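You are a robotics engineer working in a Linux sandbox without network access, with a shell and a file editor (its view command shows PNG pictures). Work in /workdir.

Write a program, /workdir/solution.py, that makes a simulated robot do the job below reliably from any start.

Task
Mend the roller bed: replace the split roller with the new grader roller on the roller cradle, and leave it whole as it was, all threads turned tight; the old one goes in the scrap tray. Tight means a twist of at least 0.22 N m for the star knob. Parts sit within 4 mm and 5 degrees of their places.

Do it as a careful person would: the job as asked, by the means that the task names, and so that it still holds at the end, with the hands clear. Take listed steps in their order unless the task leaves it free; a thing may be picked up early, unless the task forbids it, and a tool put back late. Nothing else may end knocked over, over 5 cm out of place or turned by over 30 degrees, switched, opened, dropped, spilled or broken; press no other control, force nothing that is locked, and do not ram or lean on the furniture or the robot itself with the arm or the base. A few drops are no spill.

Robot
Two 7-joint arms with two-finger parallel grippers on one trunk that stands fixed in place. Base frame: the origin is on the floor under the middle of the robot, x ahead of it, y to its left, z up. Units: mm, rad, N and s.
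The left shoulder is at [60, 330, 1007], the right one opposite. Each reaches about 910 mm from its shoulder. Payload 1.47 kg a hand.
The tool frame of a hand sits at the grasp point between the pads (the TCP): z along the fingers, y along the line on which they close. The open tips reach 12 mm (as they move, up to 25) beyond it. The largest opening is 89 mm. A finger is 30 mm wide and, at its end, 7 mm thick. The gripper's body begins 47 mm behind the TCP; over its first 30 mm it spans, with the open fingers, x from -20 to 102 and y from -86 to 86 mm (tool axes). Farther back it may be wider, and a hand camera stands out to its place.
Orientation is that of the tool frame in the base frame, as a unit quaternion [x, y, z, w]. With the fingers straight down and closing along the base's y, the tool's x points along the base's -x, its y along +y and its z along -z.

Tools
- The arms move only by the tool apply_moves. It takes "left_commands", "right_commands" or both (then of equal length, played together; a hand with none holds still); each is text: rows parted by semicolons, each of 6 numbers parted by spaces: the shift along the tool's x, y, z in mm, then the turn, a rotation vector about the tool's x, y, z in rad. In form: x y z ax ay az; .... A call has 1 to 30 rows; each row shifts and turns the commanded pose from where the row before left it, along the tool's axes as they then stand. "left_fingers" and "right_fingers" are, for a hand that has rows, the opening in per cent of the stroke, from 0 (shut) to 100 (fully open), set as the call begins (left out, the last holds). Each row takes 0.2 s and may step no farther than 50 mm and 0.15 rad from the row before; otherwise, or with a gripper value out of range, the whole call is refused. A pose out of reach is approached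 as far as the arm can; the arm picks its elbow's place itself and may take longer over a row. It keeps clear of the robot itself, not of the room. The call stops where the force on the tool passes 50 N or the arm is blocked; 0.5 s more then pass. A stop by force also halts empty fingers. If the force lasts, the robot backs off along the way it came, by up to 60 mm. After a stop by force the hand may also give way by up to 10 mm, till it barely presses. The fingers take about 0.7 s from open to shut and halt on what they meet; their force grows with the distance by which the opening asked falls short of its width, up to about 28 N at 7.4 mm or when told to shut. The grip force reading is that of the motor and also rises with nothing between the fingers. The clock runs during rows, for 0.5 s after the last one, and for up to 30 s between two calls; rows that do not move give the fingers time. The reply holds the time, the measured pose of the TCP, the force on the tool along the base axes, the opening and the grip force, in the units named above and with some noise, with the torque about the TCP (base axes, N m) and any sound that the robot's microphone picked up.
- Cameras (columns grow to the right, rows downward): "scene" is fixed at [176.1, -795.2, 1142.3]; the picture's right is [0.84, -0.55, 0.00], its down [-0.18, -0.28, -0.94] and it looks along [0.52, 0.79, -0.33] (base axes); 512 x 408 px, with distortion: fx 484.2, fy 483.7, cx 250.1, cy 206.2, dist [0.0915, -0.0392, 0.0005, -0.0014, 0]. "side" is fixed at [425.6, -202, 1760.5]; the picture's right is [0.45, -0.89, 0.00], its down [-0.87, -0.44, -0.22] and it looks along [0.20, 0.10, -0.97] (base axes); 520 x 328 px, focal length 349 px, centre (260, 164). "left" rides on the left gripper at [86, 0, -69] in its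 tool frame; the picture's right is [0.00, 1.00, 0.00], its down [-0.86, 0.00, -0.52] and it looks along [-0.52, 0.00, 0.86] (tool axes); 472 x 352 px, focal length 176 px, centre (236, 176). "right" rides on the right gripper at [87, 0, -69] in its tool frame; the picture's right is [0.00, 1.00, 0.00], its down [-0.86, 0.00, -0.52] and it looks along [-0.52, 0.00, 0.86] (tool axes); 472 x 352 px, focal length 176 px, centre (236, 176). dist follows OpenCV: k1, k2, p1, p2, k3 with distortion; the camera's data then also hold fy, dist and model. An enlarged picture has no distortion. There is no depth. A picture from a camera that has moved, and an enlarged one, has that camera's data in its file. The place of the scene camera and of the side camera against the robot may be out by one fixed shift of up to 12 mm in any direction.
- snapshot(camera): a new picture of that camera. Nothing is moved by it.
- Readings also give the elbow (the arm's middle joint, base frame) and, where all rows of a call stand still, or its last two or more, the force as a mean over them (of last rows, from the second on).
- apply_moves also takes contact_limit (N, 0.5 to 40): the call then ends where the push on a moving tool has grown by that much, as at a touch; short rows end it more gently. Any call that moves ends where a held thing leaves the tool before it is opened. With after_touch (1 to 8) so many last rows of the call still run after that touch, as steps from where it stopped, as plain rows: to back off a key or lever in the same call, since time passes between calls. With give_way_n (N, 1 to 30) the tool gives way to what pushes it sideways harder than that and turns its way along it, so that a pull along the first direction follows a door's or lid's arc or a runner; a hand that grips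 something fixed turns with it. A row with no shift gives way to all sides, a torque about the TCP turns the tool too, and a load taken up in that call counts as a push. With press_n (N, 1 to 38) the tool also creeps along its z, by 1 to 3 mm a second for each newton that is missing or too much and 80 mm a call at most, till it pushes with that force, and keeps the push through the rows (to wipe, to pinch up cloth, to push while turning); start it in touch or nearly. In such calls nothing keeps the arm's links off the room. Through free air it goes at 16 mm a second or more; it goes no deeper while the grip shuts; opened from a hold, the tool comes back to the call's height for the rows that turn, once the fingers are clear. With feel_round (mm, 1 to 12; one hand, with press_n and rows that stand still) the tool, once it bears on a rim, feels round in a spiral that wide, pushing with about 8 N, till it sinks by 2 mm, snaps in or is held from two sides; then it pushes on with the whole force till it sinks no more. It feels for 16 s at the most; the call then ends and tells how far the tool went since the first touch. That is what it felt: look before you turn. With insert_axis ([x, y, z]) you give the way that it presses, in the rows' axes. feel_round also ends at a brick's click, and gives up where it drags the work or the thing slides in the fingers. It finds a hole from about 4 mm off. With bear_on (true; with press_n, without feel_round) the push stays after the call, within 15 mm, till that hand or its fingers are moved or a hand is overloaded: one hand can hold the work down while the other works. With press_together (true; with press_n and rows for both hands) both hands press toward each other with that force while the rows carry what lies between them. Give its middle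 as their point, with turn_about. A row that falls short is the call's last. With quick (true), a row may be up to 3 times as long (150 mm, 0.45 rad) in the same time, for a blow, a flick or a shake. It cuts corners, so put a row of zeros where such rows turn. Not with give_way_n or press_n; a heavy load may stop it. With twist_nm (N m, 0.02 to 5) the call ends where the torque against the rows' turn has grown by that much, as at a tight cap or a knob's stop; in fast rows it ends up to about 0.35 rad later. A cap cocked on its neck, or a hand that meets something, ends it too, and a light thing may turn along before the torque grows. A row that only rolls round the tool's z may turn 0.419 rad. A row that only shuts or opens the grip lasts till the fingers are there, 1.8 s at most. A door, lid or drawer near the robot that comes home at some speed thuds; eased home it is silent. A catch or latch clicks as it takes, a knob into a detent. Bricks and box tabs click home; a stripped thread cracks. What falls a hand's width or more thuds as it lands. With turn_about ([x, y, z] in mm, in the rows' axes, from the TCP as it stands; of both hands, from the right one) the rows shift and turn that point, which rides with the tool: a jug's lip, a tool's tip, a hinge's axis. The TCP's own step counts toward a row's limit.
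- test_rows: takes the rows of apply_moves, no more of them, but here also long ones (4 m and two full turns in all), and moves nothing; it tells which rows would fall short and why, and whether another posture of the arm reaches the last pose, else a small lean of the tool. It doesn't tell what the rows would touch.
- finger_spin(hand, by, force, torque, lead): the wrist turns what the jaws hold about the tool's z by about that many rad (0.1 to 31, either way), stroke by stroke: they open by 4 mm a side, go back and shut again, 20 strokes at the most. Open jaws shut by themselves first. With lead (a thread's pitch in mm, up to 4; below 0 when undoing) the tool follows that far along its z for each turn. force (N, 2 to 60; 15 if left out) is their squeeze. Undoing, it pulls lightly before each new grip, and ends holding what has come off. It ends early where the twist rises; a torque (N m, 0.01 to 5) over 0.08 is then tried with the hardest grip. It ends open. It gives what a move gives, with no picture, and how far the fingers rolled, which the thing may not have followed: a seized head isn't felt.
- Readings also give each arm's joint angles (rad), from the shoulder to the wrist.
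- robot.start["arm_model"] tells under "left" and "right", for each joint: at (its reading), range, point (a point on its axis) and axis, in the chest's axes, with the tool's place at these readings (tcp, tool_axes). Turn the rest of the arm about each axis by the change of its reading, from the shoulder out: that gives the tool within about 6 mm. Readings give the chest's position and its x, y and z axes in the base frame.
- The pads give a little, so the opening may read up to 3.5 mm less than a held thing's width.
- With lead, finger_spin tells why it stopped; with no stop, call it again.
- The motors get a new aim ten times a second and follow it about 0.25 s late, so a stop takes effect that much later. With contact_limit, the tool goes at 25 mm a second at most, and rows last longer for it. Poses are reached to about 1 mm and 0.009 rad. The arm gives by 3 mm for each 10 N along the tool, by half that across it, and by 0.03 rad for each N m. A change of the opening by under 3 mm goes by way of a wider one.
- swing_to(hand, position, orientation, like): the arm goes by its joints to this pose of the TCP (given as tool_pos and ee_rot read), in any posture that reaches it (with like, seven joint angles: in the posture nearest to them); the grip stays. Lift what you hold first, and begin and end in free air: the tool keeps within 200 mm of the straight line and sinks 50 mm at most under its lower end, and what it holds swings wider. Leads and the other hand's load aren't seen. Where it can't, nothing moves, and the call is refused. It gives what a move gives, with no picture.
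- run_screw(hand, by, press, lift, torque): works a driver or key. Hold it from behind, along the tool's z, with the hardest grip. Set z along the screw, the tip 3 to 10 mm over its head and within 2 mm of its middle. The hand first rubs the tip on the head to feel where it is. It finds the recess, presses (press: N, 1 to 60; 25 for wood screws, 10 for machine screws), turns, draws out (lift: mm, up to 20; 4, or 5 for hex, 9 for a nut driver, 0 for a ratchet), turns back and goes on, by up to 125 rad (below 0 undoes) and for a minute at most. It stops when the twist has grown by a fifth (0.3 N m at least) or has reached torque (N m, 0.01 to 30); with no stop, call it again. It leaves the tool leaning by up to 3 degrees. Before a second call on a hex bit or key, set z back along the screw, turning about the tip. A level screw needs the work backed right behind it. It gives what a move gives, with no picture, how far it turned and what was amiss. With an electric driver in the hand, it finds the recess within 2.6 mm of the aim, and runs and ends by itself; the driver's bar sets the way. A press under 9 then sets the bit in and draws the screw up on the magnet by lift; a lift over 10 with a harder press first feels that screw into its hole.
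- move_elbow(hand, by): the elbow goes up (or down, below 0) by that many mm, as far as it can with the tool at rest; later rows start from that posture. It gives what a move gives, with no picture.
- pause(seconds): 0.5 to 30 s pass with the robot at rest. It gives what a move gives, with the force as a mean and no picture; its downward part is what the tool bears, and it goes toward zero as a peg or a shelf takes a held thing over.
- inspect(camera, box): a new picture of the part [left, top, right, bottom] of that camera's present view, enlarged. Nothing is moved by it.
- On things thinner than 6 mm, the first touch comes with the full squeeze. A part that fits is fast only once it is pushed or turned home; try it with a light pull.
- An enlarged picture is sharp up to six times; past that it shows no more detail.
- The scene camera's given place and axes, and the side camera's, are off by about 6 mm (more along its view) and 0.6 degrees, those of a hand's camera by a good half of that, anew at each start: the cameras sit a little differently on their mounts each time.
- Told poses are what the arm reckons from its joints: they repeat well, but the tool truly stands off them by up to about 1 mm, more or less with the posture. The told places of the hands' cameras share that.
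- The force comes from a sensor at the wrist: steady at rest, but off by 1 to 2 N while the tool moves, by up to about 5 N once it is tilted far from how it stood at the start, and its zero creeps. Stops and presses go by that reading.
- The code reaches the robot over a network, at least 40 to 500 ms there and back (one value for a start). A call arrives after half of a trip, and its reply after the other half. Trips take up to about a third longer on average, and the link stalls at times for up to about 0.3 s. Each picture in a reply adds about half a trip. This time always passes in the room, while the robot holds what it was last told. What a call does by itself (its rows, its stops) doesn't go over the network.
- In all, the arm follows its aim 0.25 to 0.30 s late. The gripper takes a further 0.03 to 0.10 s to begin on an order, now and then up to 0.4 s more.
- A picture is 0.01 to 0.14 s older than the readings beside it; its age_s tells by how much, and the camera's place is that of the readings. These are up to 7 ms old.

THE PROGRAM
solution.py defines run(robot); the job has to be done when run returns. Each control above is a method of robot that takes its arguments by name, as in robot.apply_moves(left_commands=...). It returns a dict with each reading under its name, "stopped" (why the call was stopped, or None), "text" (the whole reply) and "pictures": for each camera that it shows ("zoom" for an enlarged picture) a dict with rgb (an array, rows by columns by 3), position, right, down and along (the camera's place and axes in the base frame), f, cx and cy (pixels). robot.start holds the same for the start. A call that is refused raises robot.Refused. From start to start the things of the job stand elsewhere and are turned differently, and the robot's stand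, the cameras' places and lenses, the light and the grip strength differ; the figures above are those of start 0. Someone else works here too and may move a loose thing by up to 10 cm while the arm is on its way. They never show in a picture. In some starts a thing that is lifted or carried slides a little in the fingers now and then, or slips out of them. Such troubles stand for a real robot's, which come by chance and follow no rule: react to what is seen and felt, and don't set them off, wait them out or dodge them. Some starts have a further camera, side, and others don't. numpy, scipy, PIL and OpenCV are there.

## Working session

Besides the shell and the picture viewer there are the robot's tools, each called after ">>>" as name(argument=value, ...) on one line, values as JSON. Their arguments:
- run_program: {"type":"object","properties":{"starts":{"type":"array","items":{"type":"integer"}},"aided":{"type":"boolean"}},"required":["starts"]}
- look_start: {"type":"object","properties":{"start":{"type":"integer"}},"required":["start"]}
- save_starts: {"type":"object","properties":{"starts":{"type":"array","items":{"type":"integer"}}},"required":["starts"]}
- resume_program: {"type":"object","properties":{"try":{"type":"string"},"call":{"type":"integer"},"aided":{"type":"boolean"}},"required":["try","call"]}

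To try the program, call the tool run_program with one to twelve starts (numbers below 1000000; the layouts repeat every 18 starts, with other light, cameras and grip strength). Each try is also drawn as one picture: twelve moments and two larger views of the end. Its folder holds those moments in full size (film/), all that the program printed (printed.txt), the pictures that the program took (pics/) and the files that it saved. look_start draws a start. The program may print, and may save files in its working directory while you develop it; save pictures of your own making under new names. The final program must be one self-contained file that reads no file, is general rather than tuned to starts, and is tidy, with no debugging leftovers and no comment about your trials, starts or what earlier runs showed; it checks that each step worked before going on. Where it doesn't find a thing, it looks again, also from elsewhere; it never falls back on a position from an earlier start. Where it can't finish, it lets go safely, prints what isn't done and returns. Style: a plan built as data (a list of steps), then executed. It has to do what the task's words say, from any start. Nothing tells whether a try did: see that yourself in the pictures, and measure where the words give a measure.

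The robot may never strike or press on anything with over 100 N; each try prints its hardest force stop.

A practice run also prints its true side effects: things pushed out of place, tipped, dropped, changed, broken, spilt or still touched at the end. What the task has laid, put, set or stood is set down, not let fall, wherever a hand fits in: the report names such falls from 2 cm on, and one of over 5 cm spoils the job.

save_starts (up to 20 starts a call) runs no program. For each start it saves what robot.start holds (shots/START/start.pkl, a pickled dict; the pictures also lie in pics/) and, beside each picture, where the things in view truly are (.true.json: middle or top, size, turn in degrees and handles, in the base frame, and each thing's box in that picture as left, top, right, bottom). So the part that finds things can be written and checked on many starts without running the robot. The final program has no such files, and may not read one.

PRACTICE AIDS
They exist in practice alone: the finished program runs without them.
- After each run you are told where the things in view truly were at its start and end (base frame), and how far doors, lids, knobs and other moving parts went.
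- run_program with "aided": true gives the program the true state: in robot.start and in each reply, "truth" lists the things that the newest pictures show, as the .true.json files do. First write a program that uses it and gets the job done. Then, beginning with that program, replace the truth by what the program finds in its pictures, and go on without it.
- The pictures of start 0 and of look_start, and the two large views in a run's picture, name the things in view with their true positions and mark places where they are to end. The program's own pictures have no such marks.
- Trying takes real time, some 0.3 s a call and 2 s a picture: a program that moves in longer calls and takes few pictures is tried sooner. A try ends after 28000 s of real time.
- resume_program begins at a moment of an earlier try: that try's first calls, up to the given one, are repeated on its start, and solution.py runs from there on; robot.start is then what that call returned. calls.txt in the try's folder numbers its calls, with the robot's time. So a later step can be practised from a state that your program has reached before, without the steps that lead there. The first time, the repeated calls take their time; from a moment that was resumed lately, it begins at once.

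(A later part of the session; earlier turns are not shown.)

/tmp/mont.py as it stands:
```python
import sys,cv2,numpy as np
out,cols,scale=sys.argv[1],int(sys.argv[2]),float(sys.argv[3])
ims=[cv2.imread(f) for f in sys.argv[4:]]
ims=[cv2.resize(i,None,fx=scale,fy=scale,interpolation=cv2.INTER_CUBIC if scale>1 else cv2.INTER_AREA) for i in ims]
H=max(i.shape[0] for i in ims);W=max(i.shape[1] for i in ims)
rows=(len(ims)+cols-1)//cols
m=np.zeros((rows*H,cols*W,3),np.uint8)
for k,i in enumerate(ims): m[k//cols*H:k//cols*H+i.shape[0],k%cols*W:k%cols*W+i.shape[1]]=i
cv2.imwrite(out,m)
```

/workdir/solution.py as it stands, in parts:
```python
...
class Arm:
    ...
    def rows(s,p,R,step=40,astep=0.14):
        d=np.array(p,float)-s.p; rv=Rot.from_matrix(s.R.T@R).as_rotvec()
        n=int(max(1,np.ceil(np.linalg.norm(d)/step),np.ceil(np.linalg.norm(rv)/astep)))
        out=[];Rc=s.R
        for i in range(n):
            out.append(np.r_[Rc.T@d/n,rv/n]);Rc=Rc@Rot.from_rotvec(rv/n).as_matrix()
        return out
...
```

View /workdir/view/o_side.png

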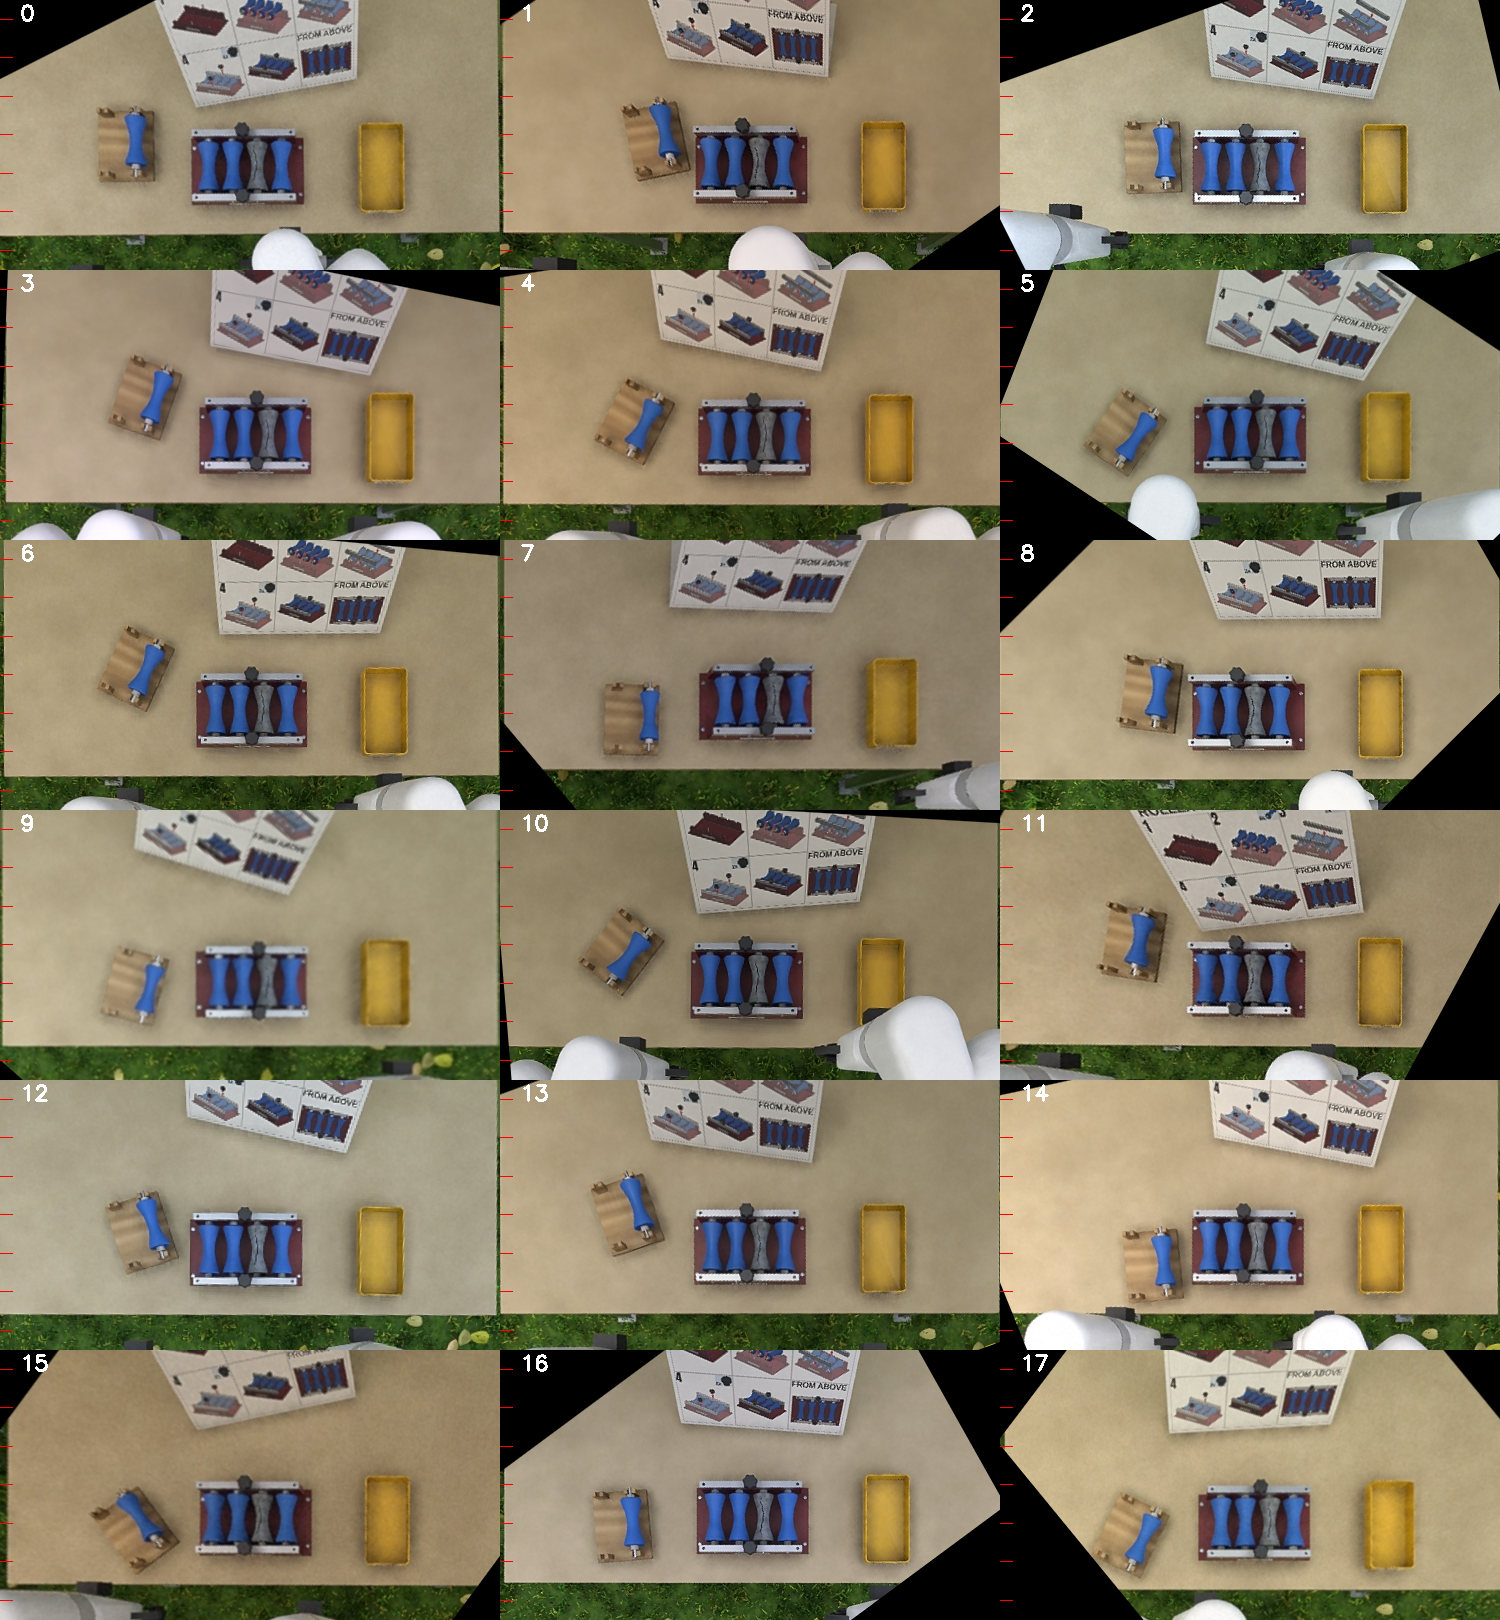

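```bash
cd /workdir; cat > lib1.py <<'E'
import numpy as np, cv2, pickle, math
from scipy.spatial.transform import Rotation as Rot
UP=np.array([0.,0.,1.])
def Rz(a): return Rot.from_rotvec([0,0,a]).as_matrix()
def Ry(a): return Rot.from_rotvec([0,a,0]).as_matrix()
def Rx(a): return Rot.from_rotvec([a,0,0]).as_matrix()
def wrap(a): return (a+np.pi)%(2*np.pi)-np.pi
FLIP=np.diag([1.,-1.,-1.])
def attitude(yaw,lean=0.,roll=0.): return Rz(yaw)@Rx(roll)@Ry(-lean)@FLIP
def angles(R):
    yaw,roll,pitch=Rot.from_matrix(R@FLIP).as_euler('ZXY'); return np.array([yaw,-pitch,roll])
class Hand:
    def __init__(s,robot,side):
        s.r=robot;s.h=side;s.sign=1 if side=='left' else -1
        s.sh=np.array([60,330.*s.sign,1007]);s.take(robot.start)
    def take(s,r):
        s.last=r;h=s.h
        s.p=np.array(r[h+'_tool_pos'],float);s.R=Rot.from_quat(r[h+'_ee_rot']).as_matrix()
        s.F=np.array(r.get(h+'_mean force',r[h+'_force']));s.M=np.array(r[h+'_moment']);s.op=r[h+'_opening'];s.q=r[h+'_joint angles']
        return r
    def radial(s,p): return math.atan2(p[1]-s.sh[1],p[0]-s.sh[0])
    def play(s,poses,fingers=None,still=0,start=None,**kw):
        p,R=start or (s.p,s.R);rows=[]
        for p2,R2 in poses:
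            rows.append(np.r_[R.T@(p2-p),Rot.from_matrix(R.T@R2).as_rotvec()]);p,R=p2,R2
        rows+=[np.zeros(6)]*still
        for k in range(0,len(rows),30):
            a={s.h+'_commands':';'.join(' '.join('%.5f'%v for v in r) for r in rows[k:k+30])}
            if fingers is not None: a[s.h+'_fingers']=float(np.clip(fingers/0.888,0,100))
            r=s.take(s.r.apply_moves(**a,**kw))
            if r['stopped']: return r['stopped']
    def go(s,p,ang=None,step=45,astep=0.14,**kw):
        p=np.array(p,float);a0=angles(s.R)
        rad=s.radial(s.p);a0[0]=rad+s.sign*s.q[6]+wrap(a0[0]-rad-s.sign*s.q[6])
        a1=a0.copy() if ang is None else np.array(list(ang)+[0]*(3-len(ang)),float)
        if ang is not None: a1[0]=s.radial(p)+wrap(a1[0]-s.radial(p))
        n=int(max(1,np.ceil(np.linalg.norm(p-s.p)/step),np.ceil(np.linalg.norm(a1-a0)*1.05/astep)))
        return s.play([(s.p+(p-s.p)*t,attitude(*(a0+(a1-a0)*t))) for t in np.arange(1,n+1)/n],**kw)
    def shift(s,d,step=45,**kw):
        d=np.array(d,float);n=int(max(1,np.ceil(np.linalg.norm(d)/step)))
        return s.play([(s.p+d*t,s.R) for t in np.arange(1,n+1)/n],**kw)
    def grip(s,w,still=1): return s.play([],fingers=w,still=still)
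    def swivel(s,C,by,rise,astep,**kw):
        n=int(np.ceil(abs(by)/astep))
        return s.play([(C+Rz(by*t)@(s.p-C)+UP*rise*t,Rz(by*t)@s.R) for t in np.arange(1,n+1)/n],**kw)
    def show(s,tag='',depth=0):
        l=s.last;h=s.h
        print(tag,'t',l['clock'],'pt',np.round(s.p+s.R[:,2]*depth,1),'ang',np.round(np.degrees(angles(s.R)),1),'F',s.F,'M',s.M,'op',s.op,'ff',l[h+'_finger_force'],'q',np.round(s.q,2),(l['stopped'] or '')[:110],l.get('sound',''))
def proj(c,P):
    d=np.atleast_2d(P)-c['position']; z=d@c['along']
    return np.stack([c['cx']+c['f']*(d@c['right'])/z,c['cy']+c['f']*(d@c['down'])/z],-1)
def zoom(robot,cam,c,P,w,h=None):
    H,W=c['rgb'].shape[:2]
    u,v=proj(c,P)[0]; h=h or w*0.75
    u=np.clip(u,w/2,W-w/2);v=np.clip(v,h/2,H-h/2)
    return robot.inspect(camera=cam,box=[int(u-w/2),int(v-h/2),int(u+w/2),int(v+h/2)])
def tr(r,names=('star knob','keeper bar')):
    return [(t['name'],t.get('centre'),t['yaw'],t.get('tilt')) for t in r.get('truth',[]) if t['name'] in names]
def look(robot,cam,*zs,names=('star knob','keeper bar')):
    r=robot.snapshot(camera=cam);print(tr(r,names));c=r['pictures'][cam]
    for P,w in zs: zoom(robot,cam,c,P,w)
E
cat > main.py <<'E'
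def run(robot):
    L=Hand(robot,'left');R=Hand(robot,'right')
    R.go([400,-450,1050])
    C=np.array([748,0,828.5]);rad=L.radial(C);lean=np.radians(30);half=np.radians(60)
    def tcp(C,yaw,lean): return C-16*attitude(yaw,lean)[:,2]
    L.go([600,100,1000],(rad-half,lean),fingers=48);L.show('pre',16)
    L.go(tcp(C+[0,0,40],rad-half,lean),(rad-half,lean));L.show('above',16)
    L.go(tcp(C,rad-half,lean),(rad-half,lean),step=10);L.show('at',16)
    for i in range(22):
        L.go(tcp(C,rad-half,lean),(rad-half,lean),fingers=0,still=3);L.show('shut',16)
        if i==0:
            for k in range(4):
                L.swivel(C,0.04,0,0.04);L.show(' tw',16)
            L.swivel(C,2*half-0.16,0.42,0.14);L.show('turned',16)
        elif i<3: L.swivel(C,2*half,0.42,0.14);L.show('turned',16)
        else: L.swivel(C,2*half,0.42,0.28,quick=True,still=1);L.show('turned',16)
        C[2]+=0.42
        if i>=13 or i==1:
            L.shift([0,0,3],step=1.5,still=2);L.show('pull',16)
            if i>=13 and L.F[2]>f0-2.5: break
            L.shift([0,0,-3])
        L.grip(46,2);L.show('open',16);f0=L.F[2]
        L.swivel(C,-2*half,0,0.42,quick=True,still=1);L.show('back',16)
        if i in(0,6): look(robot,'left',(C,120))
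    L.shift([0,0,20]);L.show()
    look(robot,'left',(C,160))
    look(robot,'scene',(C,85))
E
cat lib1.py main.py > solution.py
```

```text
(no output)
```

>>> run_program(starts=[14], aided=true)

```text
start 14: the program ran to its end; ended at 130 s after 80 calls; force stops 0; side effects: grader knob is still touched; picture: runs/006_start14/film.png
truly, at the start (base frame, mm): grader roller middle [670.0, 90.0, 785.0], turned -90.0 degrees; grader roller middle [670.0, 30.0, 785.0], turned -90.0 degrees; grader roller middle [636.0, 204.0, 785.0], turned -84.0 degrees; grader roller middle [670.0, -90.0, 785.0], turned -90.0 degrees; keeper bar middle [592.0, 0.0, 800.0], turned -90.0 degrees; keeper bar middle [748.0, 0.0, 800.0], turned -90.0 degrees; star knob middle [592.0, 0.0, 822.0], turned -90.0 degrees; star knob middle [748.0, 0.0, 822.0], turned -90.0 degrees; split roller middle [670.0, -30.0, 785.0], turned -90.0 degrees; scrap tray top [670.0, -340.0, 744.0], turned -90.0 degrees; roller cradle middle [632.0, 245.0, 765.0], turned -84.0 degrees; scrap tray middle [670.0, -340.0, 760.0], turned -90.0 degrees
truly, at the end (base frame, mm): grader roller middle [670.0, 90.0, 785.0], turned -90.0 degrees; grader roller middle [670.0, 30.0, 785.0], turned -90.0 degrees; grader roller middle [636.0, 204.0, 785.0], turned -84.0 degrees; grader roller middle [670.0, -90.0, 785.0], turned -90.0 degrees; keeper bar middle [592.0, 0.0, 800.0], turned -90.0 degrees; keeper bar middle [749.0, 0.0, 800.0], turned -90.0 degrees; star knob middle [592.0, 0.0, 822.0], turned -90.0 degrees; star knob middle [748.0, 0.0, 829.0], turned -94.0 degrees; split roller middle [670.0, -30.0, 785.0], turned -90.0 degrees; scrap tray top [670.0, -340.0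, 744.0], turned -90.0 degrees; roller cradle middle [632.0, 245.0, 765.0], turned -84.0 degrees; leaflet middle [1022.0, -137.0, 873.0], turned -101.0 degrees; scrap tray middle [670.0, -340.0, 760.0], turned -90.0 degrees
0.14  0.16 -0.16] op 35.7 ff 27.6 q [ 0.02  1.18  0.69  0.84 -0.16  1.02 -1.16]  
turned t 111.3 pt [7.479e+02 1.000e-01 8.343e+02] ang [34.2 29.3  0.4] F [-3.4  0.3  0.8] M [-0.2  -0.16 -0.05] op 35.7 ff 27.8 q [ 0.74  1.13 -0.4   0.8  -0.14  1.05  1.25]  
open t 112.5 pt [7.488e+02 6.000e-01 8.337e+02] ang [34.2 29.9  0.5] F [-1.19  0.46 -0.85] M [-0.04 -0.2  -0.01] op 46.4 ff 0.1 q [ 0.75  1.13 -0.4   0.81 -0.14  1.05  1.26]  
back t 114.5 pt [747.7  -1.4 833. ] ang [-85.7  30.    0.3] F [ 1.7 -0.7  0.6] M [ 0.14  0.22 -0.13] op 46.4 ff 0.1 q [ 0.02  1.18  0.71  0.85 -0.19  1.02 -1.15]  
shut t 115.9 pt [ 7.478e+02 -5.000e-01  8.350e+02] ang [-85.7  30.    0.2] F [ 0.21 -1.16  1.17] M [ 0.1   0.26 -0.15] op 36.0 ff 28.1 q [ 0.02  1.18  0.72  0.84 -0.19  1.03 -1.15]  
turned t 118.3 pt [ 7.482e+02 -1.000e-01  8.351e+02] ang [34.5 29.8  0.2] F [-1.5 -1.7 -1.4] M [-0.03  0.01 -0.01] op 36.0 ff 28.0 q [ 0.74  1.12 -0.38  0.82 -0.17  1.04  1.28]  
pull t 119.7 pt [ 7.482e+02 -1.000e-01  8.351e+02] ang [34.5 29.8  0.2] F [ 0.26 -2.9  -4.42] M [-0.03 -0.1  -0.03] op 36.0 ff 28.1 q [ 0.74  1.12 -0.38  0.82 -0.17  1.04  1.28]  
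open t 121.7 pt [748.9   1.2 835.2] ang [34.5 29.9  0.2] F [-0.66  0.   -1.29] M [-0.05 -0.21 -0.03] op 45.5 ff 0.1 q [ 0.74  1.12 -0.38  0.82 -0.17  1.04  1.28]  
back t 123.7 pt [748.3  -1.2 834.9] ang [-85.5  29.9   0.1] F [ 1.5 -0.4  0.4] M [ 0.09  0.21 -0.13] op 45.5 ff 0.1 q [ 0.02  1.19  0.72  0.83 -0.21  1.03 -1.14]  
shut t 125.1 pt [747.8  -1.7 835. ] ang [-85.7  29.9   0.1] F [ 2.68 -2.81  0.64] M [ 0.09  0.2  -0.11] op 35.7 ff 28.0 q [ 0.01  1.19  0.73  0.84 -0.2   1.03 -1.14]  
turned t 127.5 pt [749.2   0.9 835.4] ang [34.5 29.5 -0.1] F [-3.8 -2.  -1.2] M [-0.07 -0.08 -0.04] op 35.7 ff 27.6 q [ 0.73  1.12 -0.36  0.81 -0.18  1.05  1.28]  
pull t 128.9 pt [749.2   0.9 835.4] ang [34.5 29.5 -0.1] F [-1.61 -2.3  -3.78] M [-0.1  -0.13 -0.06] op 35.7 ff 28.0 q [ 0.73  1.12 -0.36  0.82 -0.18  1.04  1.28]  
 t 129.7 pt [742.8  -3.5 849.4] ang [34.4 29.   0.1] F [  8.9  -7.9 -20.4] M [-0.39 -0.49 -0.1 ] op 35.7 ff 27.9 q [ 0.73  1.12 -0.36  0.8  -0.18  1.06  1.27]  
[('keeper bar', [592.0, 0.0, 800.0], -90.0, 0), ('keeper bar', [749.0, 0.0, 800.0], -90.0, 0), ('star knob', [592.0, 0.0, 822.0], -90.0, 0), ('star knob', [748.0, 0.0, 829.0], -94.0, 0)]
[('keeper bar', [592.0, 0.0, 800.0], -90.0, 0), ('keeper bar', [749.0, 0.0, 800.0], -90.0, 0), ('star knob', [592.0, 0.0, 822.0], -90.0, 0), ('star knob', [748.0, 0.0, 829.0], -94.0, 0)]
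```

```bash
cd /workdir; cat runs/006*/printed.txt
```

```text
pre t 6.0 pt [601.   93.1 985.3] ang [-85.6  29.9  -0. ] F [ 1.7 -0.3  0.1] M [ 0.06  0.24 -0.13] op 47.6 ff 0.0 q [ 0.53  0.26 -0.33  1.73  0.66  1.1  -1.57]  
above t 7.6 pt [748.6  -1.3 872.9] ang [-85.8  29.9   0.1] F [ 2.2 -0.9  2.2] M [ 0.23  0.27 -0.15] op 47.6 ff 0.1 q [ 0.4   1.08 -0.25  0.74  0.76  1.22 -1.42]  
at t 9.3 pt [7.471e+02 3.000e-01 8.246e+02] ang [-85.7  30.    0. ] F [ 1.9 -0.2  0.8] M [ 0.11  0.24 -0.14] op 47.6 ff 0.1 q [ 0.41  1.11 -0.22  0.82  0.77  1.12 -1.48]  
shut t 10.7 pt [7.481e+02 1.000e-01 8.254e+02] ang [-85.4  29.9   0. ] F [0.32 0.95 0.22] M [ 0.12  0.08 -0.09] op 35.7 ff 27.7 q [ 0.41  1.11 -0.23  0.82  0.77  1.12 -1.48]  
 tw t 11.5 pt [7.480e+02 2.000e-01 8.254e+02] ang [-83.3  29.9   0.1] F [-1.9  2.   0.3] M [ 0.08  0.12 -0.22] op 35.7 ff 28.4 q [ 0.42  1.08 -0.23  0.87  0.78  1.08 -1.46]  
 tw t 12.3 pt [7.477e+02 2.000e-01 8.255e+02] ang [-80.9  29.8   0. ] F [ 0.9  0.3 -0.9] M [ 0.04  0.2  -0.18] op 35.7 ff 27.5 q [ 0.44  1.05 -0.24  0.93  0.79  1.04 -1.44]  
 tw t 13.2 pt [7.477e+02 3.000e-01 8.255e+02] ang [-78.7  30.    0. ] F [ 1.1  0.8 -2.3] M [ 0.11  0.17 -0.16] op 35.7 ff 27.8 q [ 0.45  1.03 -0.24  0.97  0.8   1.   -1.41]  
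 tw t 14.0 pt [7.476e+02 2.000e-01 8.254e+02] ang [-76.4  30.   -0. ] F [-0.5  1.6 -2.1] M [ 0.23  0.03 -0.17] op 35.7 ff 28.5 q [ 0.47  1.01 -0.25  1.01  0.8   0.97 -1.39]  
turned t 17.6 pt [ 7.475e+02 -3.000e-01  8.260e+02] ang [34.6 29.2 -0.1] F [-1.1  3.5 -3.9] M [-0.16 -0.14 -0.04] op 35.7 ff 28.5 q [ 0.97  1.32 -1.07  0.81  0.6   1.1   1.02]  
open t 19.2 pt [ 7.476e+02 -4.000e-01  8.263e+02] ang [34.6 29.1 -0.1] F [-0.94  1.03 -1.92] M [-0.06 -0.2  -0.02] op 46.1 ff 0.2 q [ 0.96  1.32 -1.07  0.8   0.6   1.1   1.02]  
back t 21.1 pt [7.484e+02 6.000e-01 8.297e+02] ang [-85.2  28.9   0.6] F [ 1.7 -0.5  1. ] M [ 0.14  0.22 -0.13] op 46.1 ff 0.1 q [ 0.13  1.12  0.44  0.86  0.09  1.   -1.24]  
[('keeper bar', [592.0, 0.0, 800.0], -90.0, 0), ('keeper bar', [749.0, 0.0, 800.0], -90.0, 0), ('star knob', [592.0, 0.0, 822.0], -90.0, 0), ('star knob', [748.0, 0.0, 823.0], 18.0, 0)]
shut t 22.7 pt [7.477e+02 7.000e-01 8.300e+02] ang [-86.1  29.8  -0. ] F [-2.34  1.5   3.28] M [ 0.18  0.19 -0.2 ] op 35.7 ff 28.1 q [ 0.12  1.13  0.45  0.83  0.09  1.03 -1.26]  
turned t 26.4 pt [ 7.472e+02 -4.000e-01  8.303e+02] ang [34.4 29.2  0. ] F [-5.   3.1  1. ] M [-0.17 -0.2  -0.01] op 35.7 ff 27.6 q [ 0.84  1.17 -0.63  0.83  0.11  1.03  1.17]  
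pull t 27.8 pt [ 7.473e+02 -4.000e-01  8.303e+02] ang [34.3 29.3  0.3] F [-3.2   1.76 -2.89] M [-0.03 -0.18 -0.01] op 35.7 ff 27.9 q [ 0.84  1.18 -0.63  0.82  0.11  1.04  1.17]  
open t 30.2 pt [ 7.473e+02 -4.000e-01  8.304e+02] ang [34.3 29.3  0.3] F [-0.86  0.58 -1.37] M [-0.05 -0.2  -0.02] op 46.4 ff 0.1 q [ 0.84  1.18 -0.63  0.82  0.11  1.04  1.17]  
back t 32.2 pt [747.7   0.  829.1] ang [-85.8  29.3   0.8] F [ 1.5 -0.3  0.7] M [ 0.09  0.21 -0.12] op 46.4 ff 0.0 q [ 0.1   1.12  0.48  0.88  0.06  0.99 -1.24]  
shut t 33.6 pt [7.478e+02 1.000e-01 8.295e+02] ang [-85.7  29.9   0.2] F [-3.51  1.18  1.93] M [ 0.25  0.02 -0.13] op 36.0 ff 27.1 q [ 0.1   1.13  0.48  0.85  0.06  1.01 -1.25]  
turned t 37.2 pt [747.6   0.  829.8] ang [34.4 29.   0.2] F [-3.1  1.2 -0.4] M [-0.21 -0.15 -0.05] op 36.0 ff 27.5 q [ 0.83  1.17 -0.6   0.82  0.09  1.04  1.18]  
open t 38.4 pt [7.482e+02 5.000e-01 8.298e+02] ang [34.4 29.2  0.2] F [-0.9   0.48 -1.18] M [-0.03 -0.21 -0.01] op 45.5 ff 0.0 q [ 0.83  1.17 -0.6   0.82  0.09  1.04  1.18]  
back t 40.5 pt [748.7  -1.4 830.2] ang [-85.7  29.    0.4] F [ 1.6 -0.9  0.2] M [ 0.13  0.21 -0.12] op 45.5 ff 0.0 q [ 0.12  1.14  0.48  0.82  0.04  1.03 -1.23]  
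shut t 41.9 pt [747.9  -1.4 830.4] ang [-85.6  30.    0.2] F [ 1.59 -3.02  2.03] M [ 0.16  0.19 -0.14] op 35.7 ff 27.7 q [ 0.1   1.13  0.49  0.85  0.05  1.01 -1.24]  
turned t 44.3 pt [749.    0.9 831.1] ang [34.4 29.8 -0. ] F [ 0.4 -4.4 -0.9] M [-0.1  -0.03 -0.08] op 35.7 ff 27.4 q [ 0.83  1.16 -0.6   0.84  0.07  1.02  1.19]  
open t 46.0 pt [748.9   0.9 831.1] ang [34.7 29.7  0.1] F [-0.2  -0.24 -1.36] M [-0.05 -0.2  -0.01] op 46.4 ff 0.0 q [ 0.83  1.17 -0.6   0.82  0.07  1.03  1.19]  
back t 47.9 pt [7.492e+02 7.000e-01 8.302e+02] ang [-85.4  29.3   0.1] F [2.1 0.4 0.6] M [ 0.02  0.28 -0.16] op 46.4 ff 0.1 q [ 0.1   1.14  0.5   0.83  0.02  1.02 -1.22]  
shut t 49.3 pt [ 7.477e+02 -1.000e-01  8.307e+02] ang [-85.7  30.1  -0.1] F [ 0.84 -0.85  1.24] M [ 0.08  0.25 -0.11] op 35.7 ff 27.9 q [ 0.09  1.14  0.51  0.84  0.03  1.02 -1.23]  
turned t 51.7 pt [747.8   0.  831.4] ang [34.2 29.6  0. ] F [-4.9  0.8 -0.6] M [-0.17 -0.14  0.  ] op 35.7 ff 27.9 q [ 0.83  1.16 -0.59  0.84  0.06  1.02  1.19]  
open t 53.3 pt [7.492e+02 5.000e-01 8.307e+02] ang [34.2 30.1 -0. ] F [-1.71  0.38 -1.23] M [-0.01 -0.22 -0.01] op 46.4 ff 0.0 q [ 0.83  1.16 -0.6   0.84  0.06  1.02  1.19]  
back t 55.3 pt [746.7  -1.5 831.1] ang [-85.6  29.9  -0.1] F [ 1.7 -0.4  0. ] M [ 0.05  0.22 -0.13] op 46.4 ff 0.1 q [ 0.08  1.15  0.56  0.85 -0.02  1.02 -1.21]  
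shut t 56.7 pt [ 7.479e+02 -8.000e-01  8.314e+02] ang [-85.6  30.3   0.1] F [-0.87 -0.32  2.3 ] M [ 0.11  0.21 -0.14] op 36.0 ff 27.7 q [ 0.07  1.15  0.56  0.85 -0.02  1.01 -1.22]  
turned t 59.1 pt [7.486e+02 4.000e-01 8.319e+02] ang [34.3 30.1 -0.1] F [-3.5 -0.4  0.3] M [-0.15 -0.05 -0.02] op 36.0 ff 27.7 q [ 0.82  1.14 -0.56  0.85  0.02  1.01  1.21]  
open t 60.3 pt [749.1   1.3 830.8] ang [34.3 30.1 -0.1] F [-1.18  0.17 -1.01] M [-0.03 -0.2   0.  ] op 45.5 ff 0.1 q [ 0.82  1.15 -0.56  0.85  0.02  1.01  1.21]  
back t 62.3 pt [748.1  -1.8 830.8] ang [-85.6  29.8   0.1] F [ 2.2 -0.7  0.6] M [ 0.14  0.31 -0.17] op 45.5 ff 0.0 q [ 0.08  1.16  0.56  0.83 -0.03  1.02 -1.21]  
shut t 64.2 pt [747.8  -1.7 830.8] ang [-85.8  30.    0.2] F [ 1.48 -3.08  0.88] M [ 0.09  0.15 -0.12] op 35.1 ff 27.4 q [ 0.08  1.15  0.56  0.84 -0.02  1.02 -1.21]  
turned t 66.6 pt [749.3   0.9 831.4] ang [34.2 29.5  0.2] F [-4.3 -1.2 -1.2] M [-0.14  0.03 -0.02] op 35.1 ff 27.3 q [ 0.8   1.15 -0.53  0.82  0.    1.03  1.21]  
open t 68.3 pt [749.3   1.  831.5] ang [34.2 29.5  0.2] F [-0.47  0.03 -1.41] M [-0.06 -0.18 -0.01] op 46.4 ff 0.1 q [ 0.8   1.16 -0.53  0.81  0.    1.04  1.21]  
back t 70.2 pt [ 7.495e+02 -5.000e-01  8.306e+02] ang [-85.8  29.3   0.3] F [ 1.7 -0.1  0.6] M [ 0.07  0.22 -0.13] op 46.4 ff 0.1 q [ 0.09  1.16  0.56  0.82 -0.04  1.03 -1.2 ]  
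[('keeper bar', [592.0, 0.0, 800.0], -90.0, 0), ('keeper bar', [749.0, 0.0, 800.0], -90.0, 0), ('star knob', [592.0, 0.0, 822.0], -90.0, 0), ('star knob', [748.0, 0.0, 825.0], 21.0, 0)]
shut t 72.0 pt [ 7.479e+02 -7.000e-01  8.325e+02] ang [-85.4  29.9   0.2] F [ 1.66 -1.28  0.77] M [ 0.13  0.11 -0.16] op 35.7 ff 27.2 q [ 0.07  1.14  0.56  0.86 -0.03  1.01 -1.2 ]  
turned t 74.4 pt [7.484e+02 4.000e-01 8.328e+02] ang [34.9 29.9  0.2] F [ 0.8 -2.6 -1.3] M [ 0.   -0.07 -0.07] op 35.7 ff 27.5 q [ 0.8   1.16 -0.54  0.81 -0.    1.04  1.22]  
open t 76.0 pt [7.484e+02 5.000e-01 8.328e+02] ang [35.  29.9  0.3] F [-0.51 -0.13 -1.34] M [-0.03 -0.23 -0.01] op 46.4 ff 0.0 q [ 0.8   1.16 -0.54  0.8  -0.    1.05  1.23]  
back t 78.0 pt [ 7.484e+02 -3.000e-01  8.323e+02] ang [-85.6  30.    0.2] F [ 1.9 -0.6  1.1] M [ 0.16  0.25 -0.14] op 46.4 ff 0.1 q [ 0.07  1.15  0.58  0.85 -0.04  1.01 -1.2 ]  
shut t 79.4 pt [ 7.478e+02 -7.000e-01  8.321e+02] ang [-85.7  30.    0. ] F [-0.36 -1.18  1.11] M [ 0.11  0.23 -0.12] op 36.0 ff 27.7 q [ 0.07  1.15  0.58  0.84 -0.04  1.02 -1.21]  
turned t 81.8 pt [7.483e+02 3.000e-01 8.327e+02] ang [34.7 29.6  0.1] F [-4.2 -0.2 -1.2] M [-0.09 -0.02 -0.02] op 36.0 ff 27.9 q [ 0.8   1.15 -0.53  0.82 -0.    1.03  1.22]  
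open t 83.0 pt [749.    1.1 832.9] ang [34.6 30.2  0.2] F [-1.14  0.32 -1.26] M [-0.04 -0.22 -0.01] op 46.4 ff 0.1 q [ 0.81  1.15 -0.54  0.83 -0.01  1.03  1.22]  
back t 85.2 pt [748.6  -1.8 831.7] ang [-85.6  30.4   0.1] F [ 1.7 -0.5  0.7] M [ 0.11  0.24 -0.15] op 46.4 ff 0.0 q [ 0.05  1.17  0.63  0.84 -0.09  1.01 -1.19]  
shut t 86.6 pt [747.8  -1.6 832.3] ang [-85.8  30.2   0. ] F [ 1.26 -2.45  0.68] M [ 0.07 -0.05 -0.16] op 35.1 ff 27.9 q [ 0.05  1.17  0.63  0.84 -0.09  1.02 -1.19]  
turned t 89.0 pt [749.1   0.9 832.5] ang [34.4 30.1  0.2] F [ 1.4 -3.8 -1.1] M [-0.21 -0.03 -0.03] op 35.1 ff 28.0 q [ 0.78  1.14 -0.48  0.83 -0.06  1.03  1.24]  
open t 91.0 pt [749.2   0.9 832.5] ang [34.5 30.1  0.1] F [-0.63  0.08 -1.48] M [-0.07 -0.18 -0.02] op 46.1 ff 0.0 q [ 0.78  1.14 -0.48  0.82 -0.06  1.03  1.24]  
back t 93.0 pt [ 7.487e+02 -1.000e-01  8.334e+02] ang [-85.5  29.9   0.1] F [ 2.3 -0.1  1.1] M [ 0.1   0.31 -0.19] op 46.1 ff 0.0 q [ 0.04  1.17  0.65  0.84 -0.12  1.02 -1.18]  
shut t 94.4 pt [ 7.477e+02 -1.000e-01  8.331e+02] ang [-85.6  30.   -0. ] F [-0.16  0.06  2.97] M [ 0.1   0.28 -0.13] op 36.0 ff 27.7 q [ 0.04  1.17  0.65  0.84 -0.12  1.02 -1.18]  
turned t 96.8 pt [ 7.482e+02 -1.000e-01  8.336e+02] ang [34.5 30.1  0. ] F [-1.5 -0.3  0.2] M [ 0.   -0.2  -0.02] op 36.0 ff 28.0 q [ 0.78  1.13 -0.46  0.84 -0.09  1.02  1.25]  
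open t 98.1 pt [7.480e+02 1.000e-01 8.324e+02] ang [34.5 30.1  0. ] F [-0.8   0.26 -0.82] M [-0.05 -0.23 -0.02] op 46.4 ff 0.1 q [ 0.78  1.13 -0.46  0.84 -0.09  1.02  1.25]  
back t 100.0 pt [7.478e+02 1.000e-01 8.323e+02] ang [-85.6  30.3   0.1] F [ 1.8 -0.2  0.4] M [ 0.07  0.25 -0.15] op 46.4 ff 0.0 q [ 0.02  1.18  0.68  0.85 -0.15  1.02 -1.17]  
shut t 101.4 pt [7.479e+02 1.000e-01 8.329e+02] ang [-85.8  30.1  -0. ] F [-1.72  1.42  0.68] M [ 0.08  0.12 -0.18] op 35.7 ff 27.4 q [ 0.03  1.18  0.68  0.84 -0.15  1.02 -1.17]  
turned t 103.8 pt [ 7.479e+02 -2.000e-01  8.331e+02] ang [34.6 29.8  0.2] F [-5.6  3.  -1.4] M [-0.23 -0.12 -0.01] op 35.7 ff 27.6 q [ 0.76  1.13 -0.43  0.82 -0.12  1.04  1.26]  
open t 105.5 pt [ 7.479e+02 -3.000e-01  8.332e+02] ang [34.7 29.7  0.1] F [-0.95  0.65 -1.38] M [-0.03 -0.21  0.  ] op 46.4 ff 0.1 q [ 0.76  1.13 -0.43  0.83 -0.12  1.03  1.26]  
back t 107.5 pt [ 7.482e+02 -3.000e-01  8.344e+02] ang [-85.7  29.6   0.5] F [ 1.3 -0.4  0.5] M [ 0.09  0.19 -0.11] op 46.4 ff 0.1 q [ 0.03  1.17  0.69  0.85 -0.17  1.02 -1.16]  
shut t 108.9 pt [747.8  -0.  834.2] ang [-85.9  29.9   0.3] F [-1.69  0.52  2.4 ] M [ 0.14  0.16 -0.16] op 35.7 ff 27.6 q [ 0.02  1.18  0.69  0.84 -0.16  1.02 -1.16]  
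turned t 111.3 pt [7.479e+02 1.000e-01 8.343e+02] ang [34.2 29.3  0.4] F [-3.4  0.3  0.8] M [-0.2  -0.16 -0.05] op 35.7 ff 27.8 q [ 0.74  1.13 -0.4   0.8  -0.14  1.05  1.25]  
open t 112.5 pt [7.488e+02 6.000e-01 8.337e+02] ang [34.2 29.9  0.5] F [-1.19  0.46 -0.85] M [-0.04 -0.2  -0.01] op 46.4 ff 0.1 q [ 0.75  1.13 -0.4   0.81 -0.14  1.05  1.26]  
back t 114.5 pt [747.7  -1.4 833. ] ang [-85.7  30.    0.3] F [ 1.7 -0.7  0.6] M [ 0.14  0.22 -0.13] op 46.4 ff 0.1 q [ 0.02  1.18  0.71  0.85 -0.19  1.02 -1.15]  
shut t 115.9 pt [ 7.478e+02 -5.000e-01  8.350e+02] ang [-85.7  30.    0.2] F [ 0.21 -1.16  1.17] M [ 0.1   0.26 -0.15] op 36.0 ff 28.1 q [ 0.02  1.18  0.72  0.84 -0.19  1.03 -1.15]  
turned t 118.3 pt [ 7.482e+02 -1.000e-01  8.351e+02] ang [34.5 29.8  0.2] F [-1.5 -1.7 -1.4] M [-0.03  0.01 -0.01] op 36.0 ff 28.0 q [ 0.74  1.12 -0.38  0.82 -0.17  1.04  1.28]  
pull t 119.7 pt [ 7.482e+02 -1.000e-01  8.351e+02] ang [34.5 29.8  0.2] F [ 0.26 -2.9  -4.42] M [-0.03 -0.1  -0.03] op 36.0 ff 28.1 q [ 0.74  1.12 -0.38  0.82 -0.17  1.04  1.28]  
open t 121.7 pt [748.9   1.2 835.2] ang [34.5 29.9  0.2] F [-0.66  0.   -1.29] M [-0.05 -0.21 -0.03] op 45.5 ff 0.1 q [ 0.74  1.12 -0.38  0.82 -0.17  1.04  1.28]  
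back t 123.7 pt [748.3  -1.2 834.9] ang [-85.5  29.9   0.1] F [ 1.5 -0.4  0.4] M [ 0.09  0.21 -0.13] op 45.5 ff 0.1 q [ 0.02  1.19  0.72  0.83 -0.21  1.03 -1.14]  
shut t 125.1 pt [747.8  -1.7 835. ] ang [-85.7  29.9   0.1] F [ 2.68 -2.81  0.64] M [ 0.09  0.2  -0.11] op 35.7 ff 28.0 q [ 0.01  1.19  0.73  0.84 -0.2   1.03 -1.14]  
turned t 127.5 pt [749.2   0.9 835.4] ang [34.5 29.5 -0.1] F [-3.8 -2.  -1.2] M [-0.07 -0.08 -0.04] op 35.7 ff 27.6 q [ 0.73  1.12 -0.36  0.81 -0.18  1.05  1.28]  
pull t 128.9 pt [749.2   0.9 835.4] ang [34.5 29.5 -0.1] F [-1.61 -2.3  -3.78] M [-0.1  -0.13 -0.06] op 35.7 ff 28.0 q [ 0.73  1.12 -0.36  0.82 -0.18  1.04  1.28]  
 t 129.7 pt [742.8  -3.5 849.4] ang [34.4 29.   0.1] F [  8.9  -7.9 -20.4] M [-0.39 -0.49 -0.1 ] op 35.7 ff 27.9 q [ 0.73  1.12 -0.36  0.8  -0.18  1.06  1.27]  
[('keeper bar', [592.0, 0.0, 800.0], -90.0, 0), ('keeper bar', [749.0, 0.0, 800.0], -90.0, 0), ('star knob', [592.0, 0.0, 822.0], -90.0, 0), ('star knob', [748.0, 0.0, 829.0], -94.0, 0)]
[('keeper bar', [592.0, 0.0, 800.0], -90.0, 0), ('keeper bar', [749.0, 0.0, 800.0], -90.0, 0), ('star knob', [592.0, 0.0, 822.0], -90.0, 0), ('star knob', [748.0, 0.0, 829.0], -94.0, 0)]
```

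```bash
cd /workdir; ls runs/006*/pics/*.png; tail -12 runs/006*/calls.txt; python3 /tmp/mont.py view/a.png 3 1 $(ls runs/006*/pics/*.png | tail -8 | grep -v scene) runs/006*/film/$(ls runs/006*/film | tail -1); ls runs/006*/film
```

```text
runs/006_start14/pics/000_left.png
runs/006_start14/pics/000_right.png
runs/006_start14/pics/000_scene.png
runs/006_start14/pics/000_side.png
runs/006_start14/pics/016_left.png
runs/006_start14/pics/017_zoom.png
runs/006_start14/pics/053_left.png
runs/006_start14/pics/054_zoom.png
runs/006_start14/pics/098_left.png
runs/006_start14/pics/099_zoom.png
runs/006_start14/pics/100_scene.png
runs/006_start14/pics/101_zoom.png
69 119.7 s apply_moves
70 120.5 s apply_moves
71 121.7 s apply_moves
72 123.7 s apply_moves
73 125.1 s apply_moves
74 127.5 s apply_moves
75 128.9 s apply_moves
76 129.7 s apply_moves
77 129.8 s snapshot
78 129.9 s inspect
79 130.0 s snapshot
80 130.1 s inspect
00_0s.png
01_12s.png
02_23s.png
03_34s.png
04_46s.png
05_59s.png
06_76s.png
07_89s.png
08_100s.png
09_111s.png
10_125s.png
11_130s.png
```

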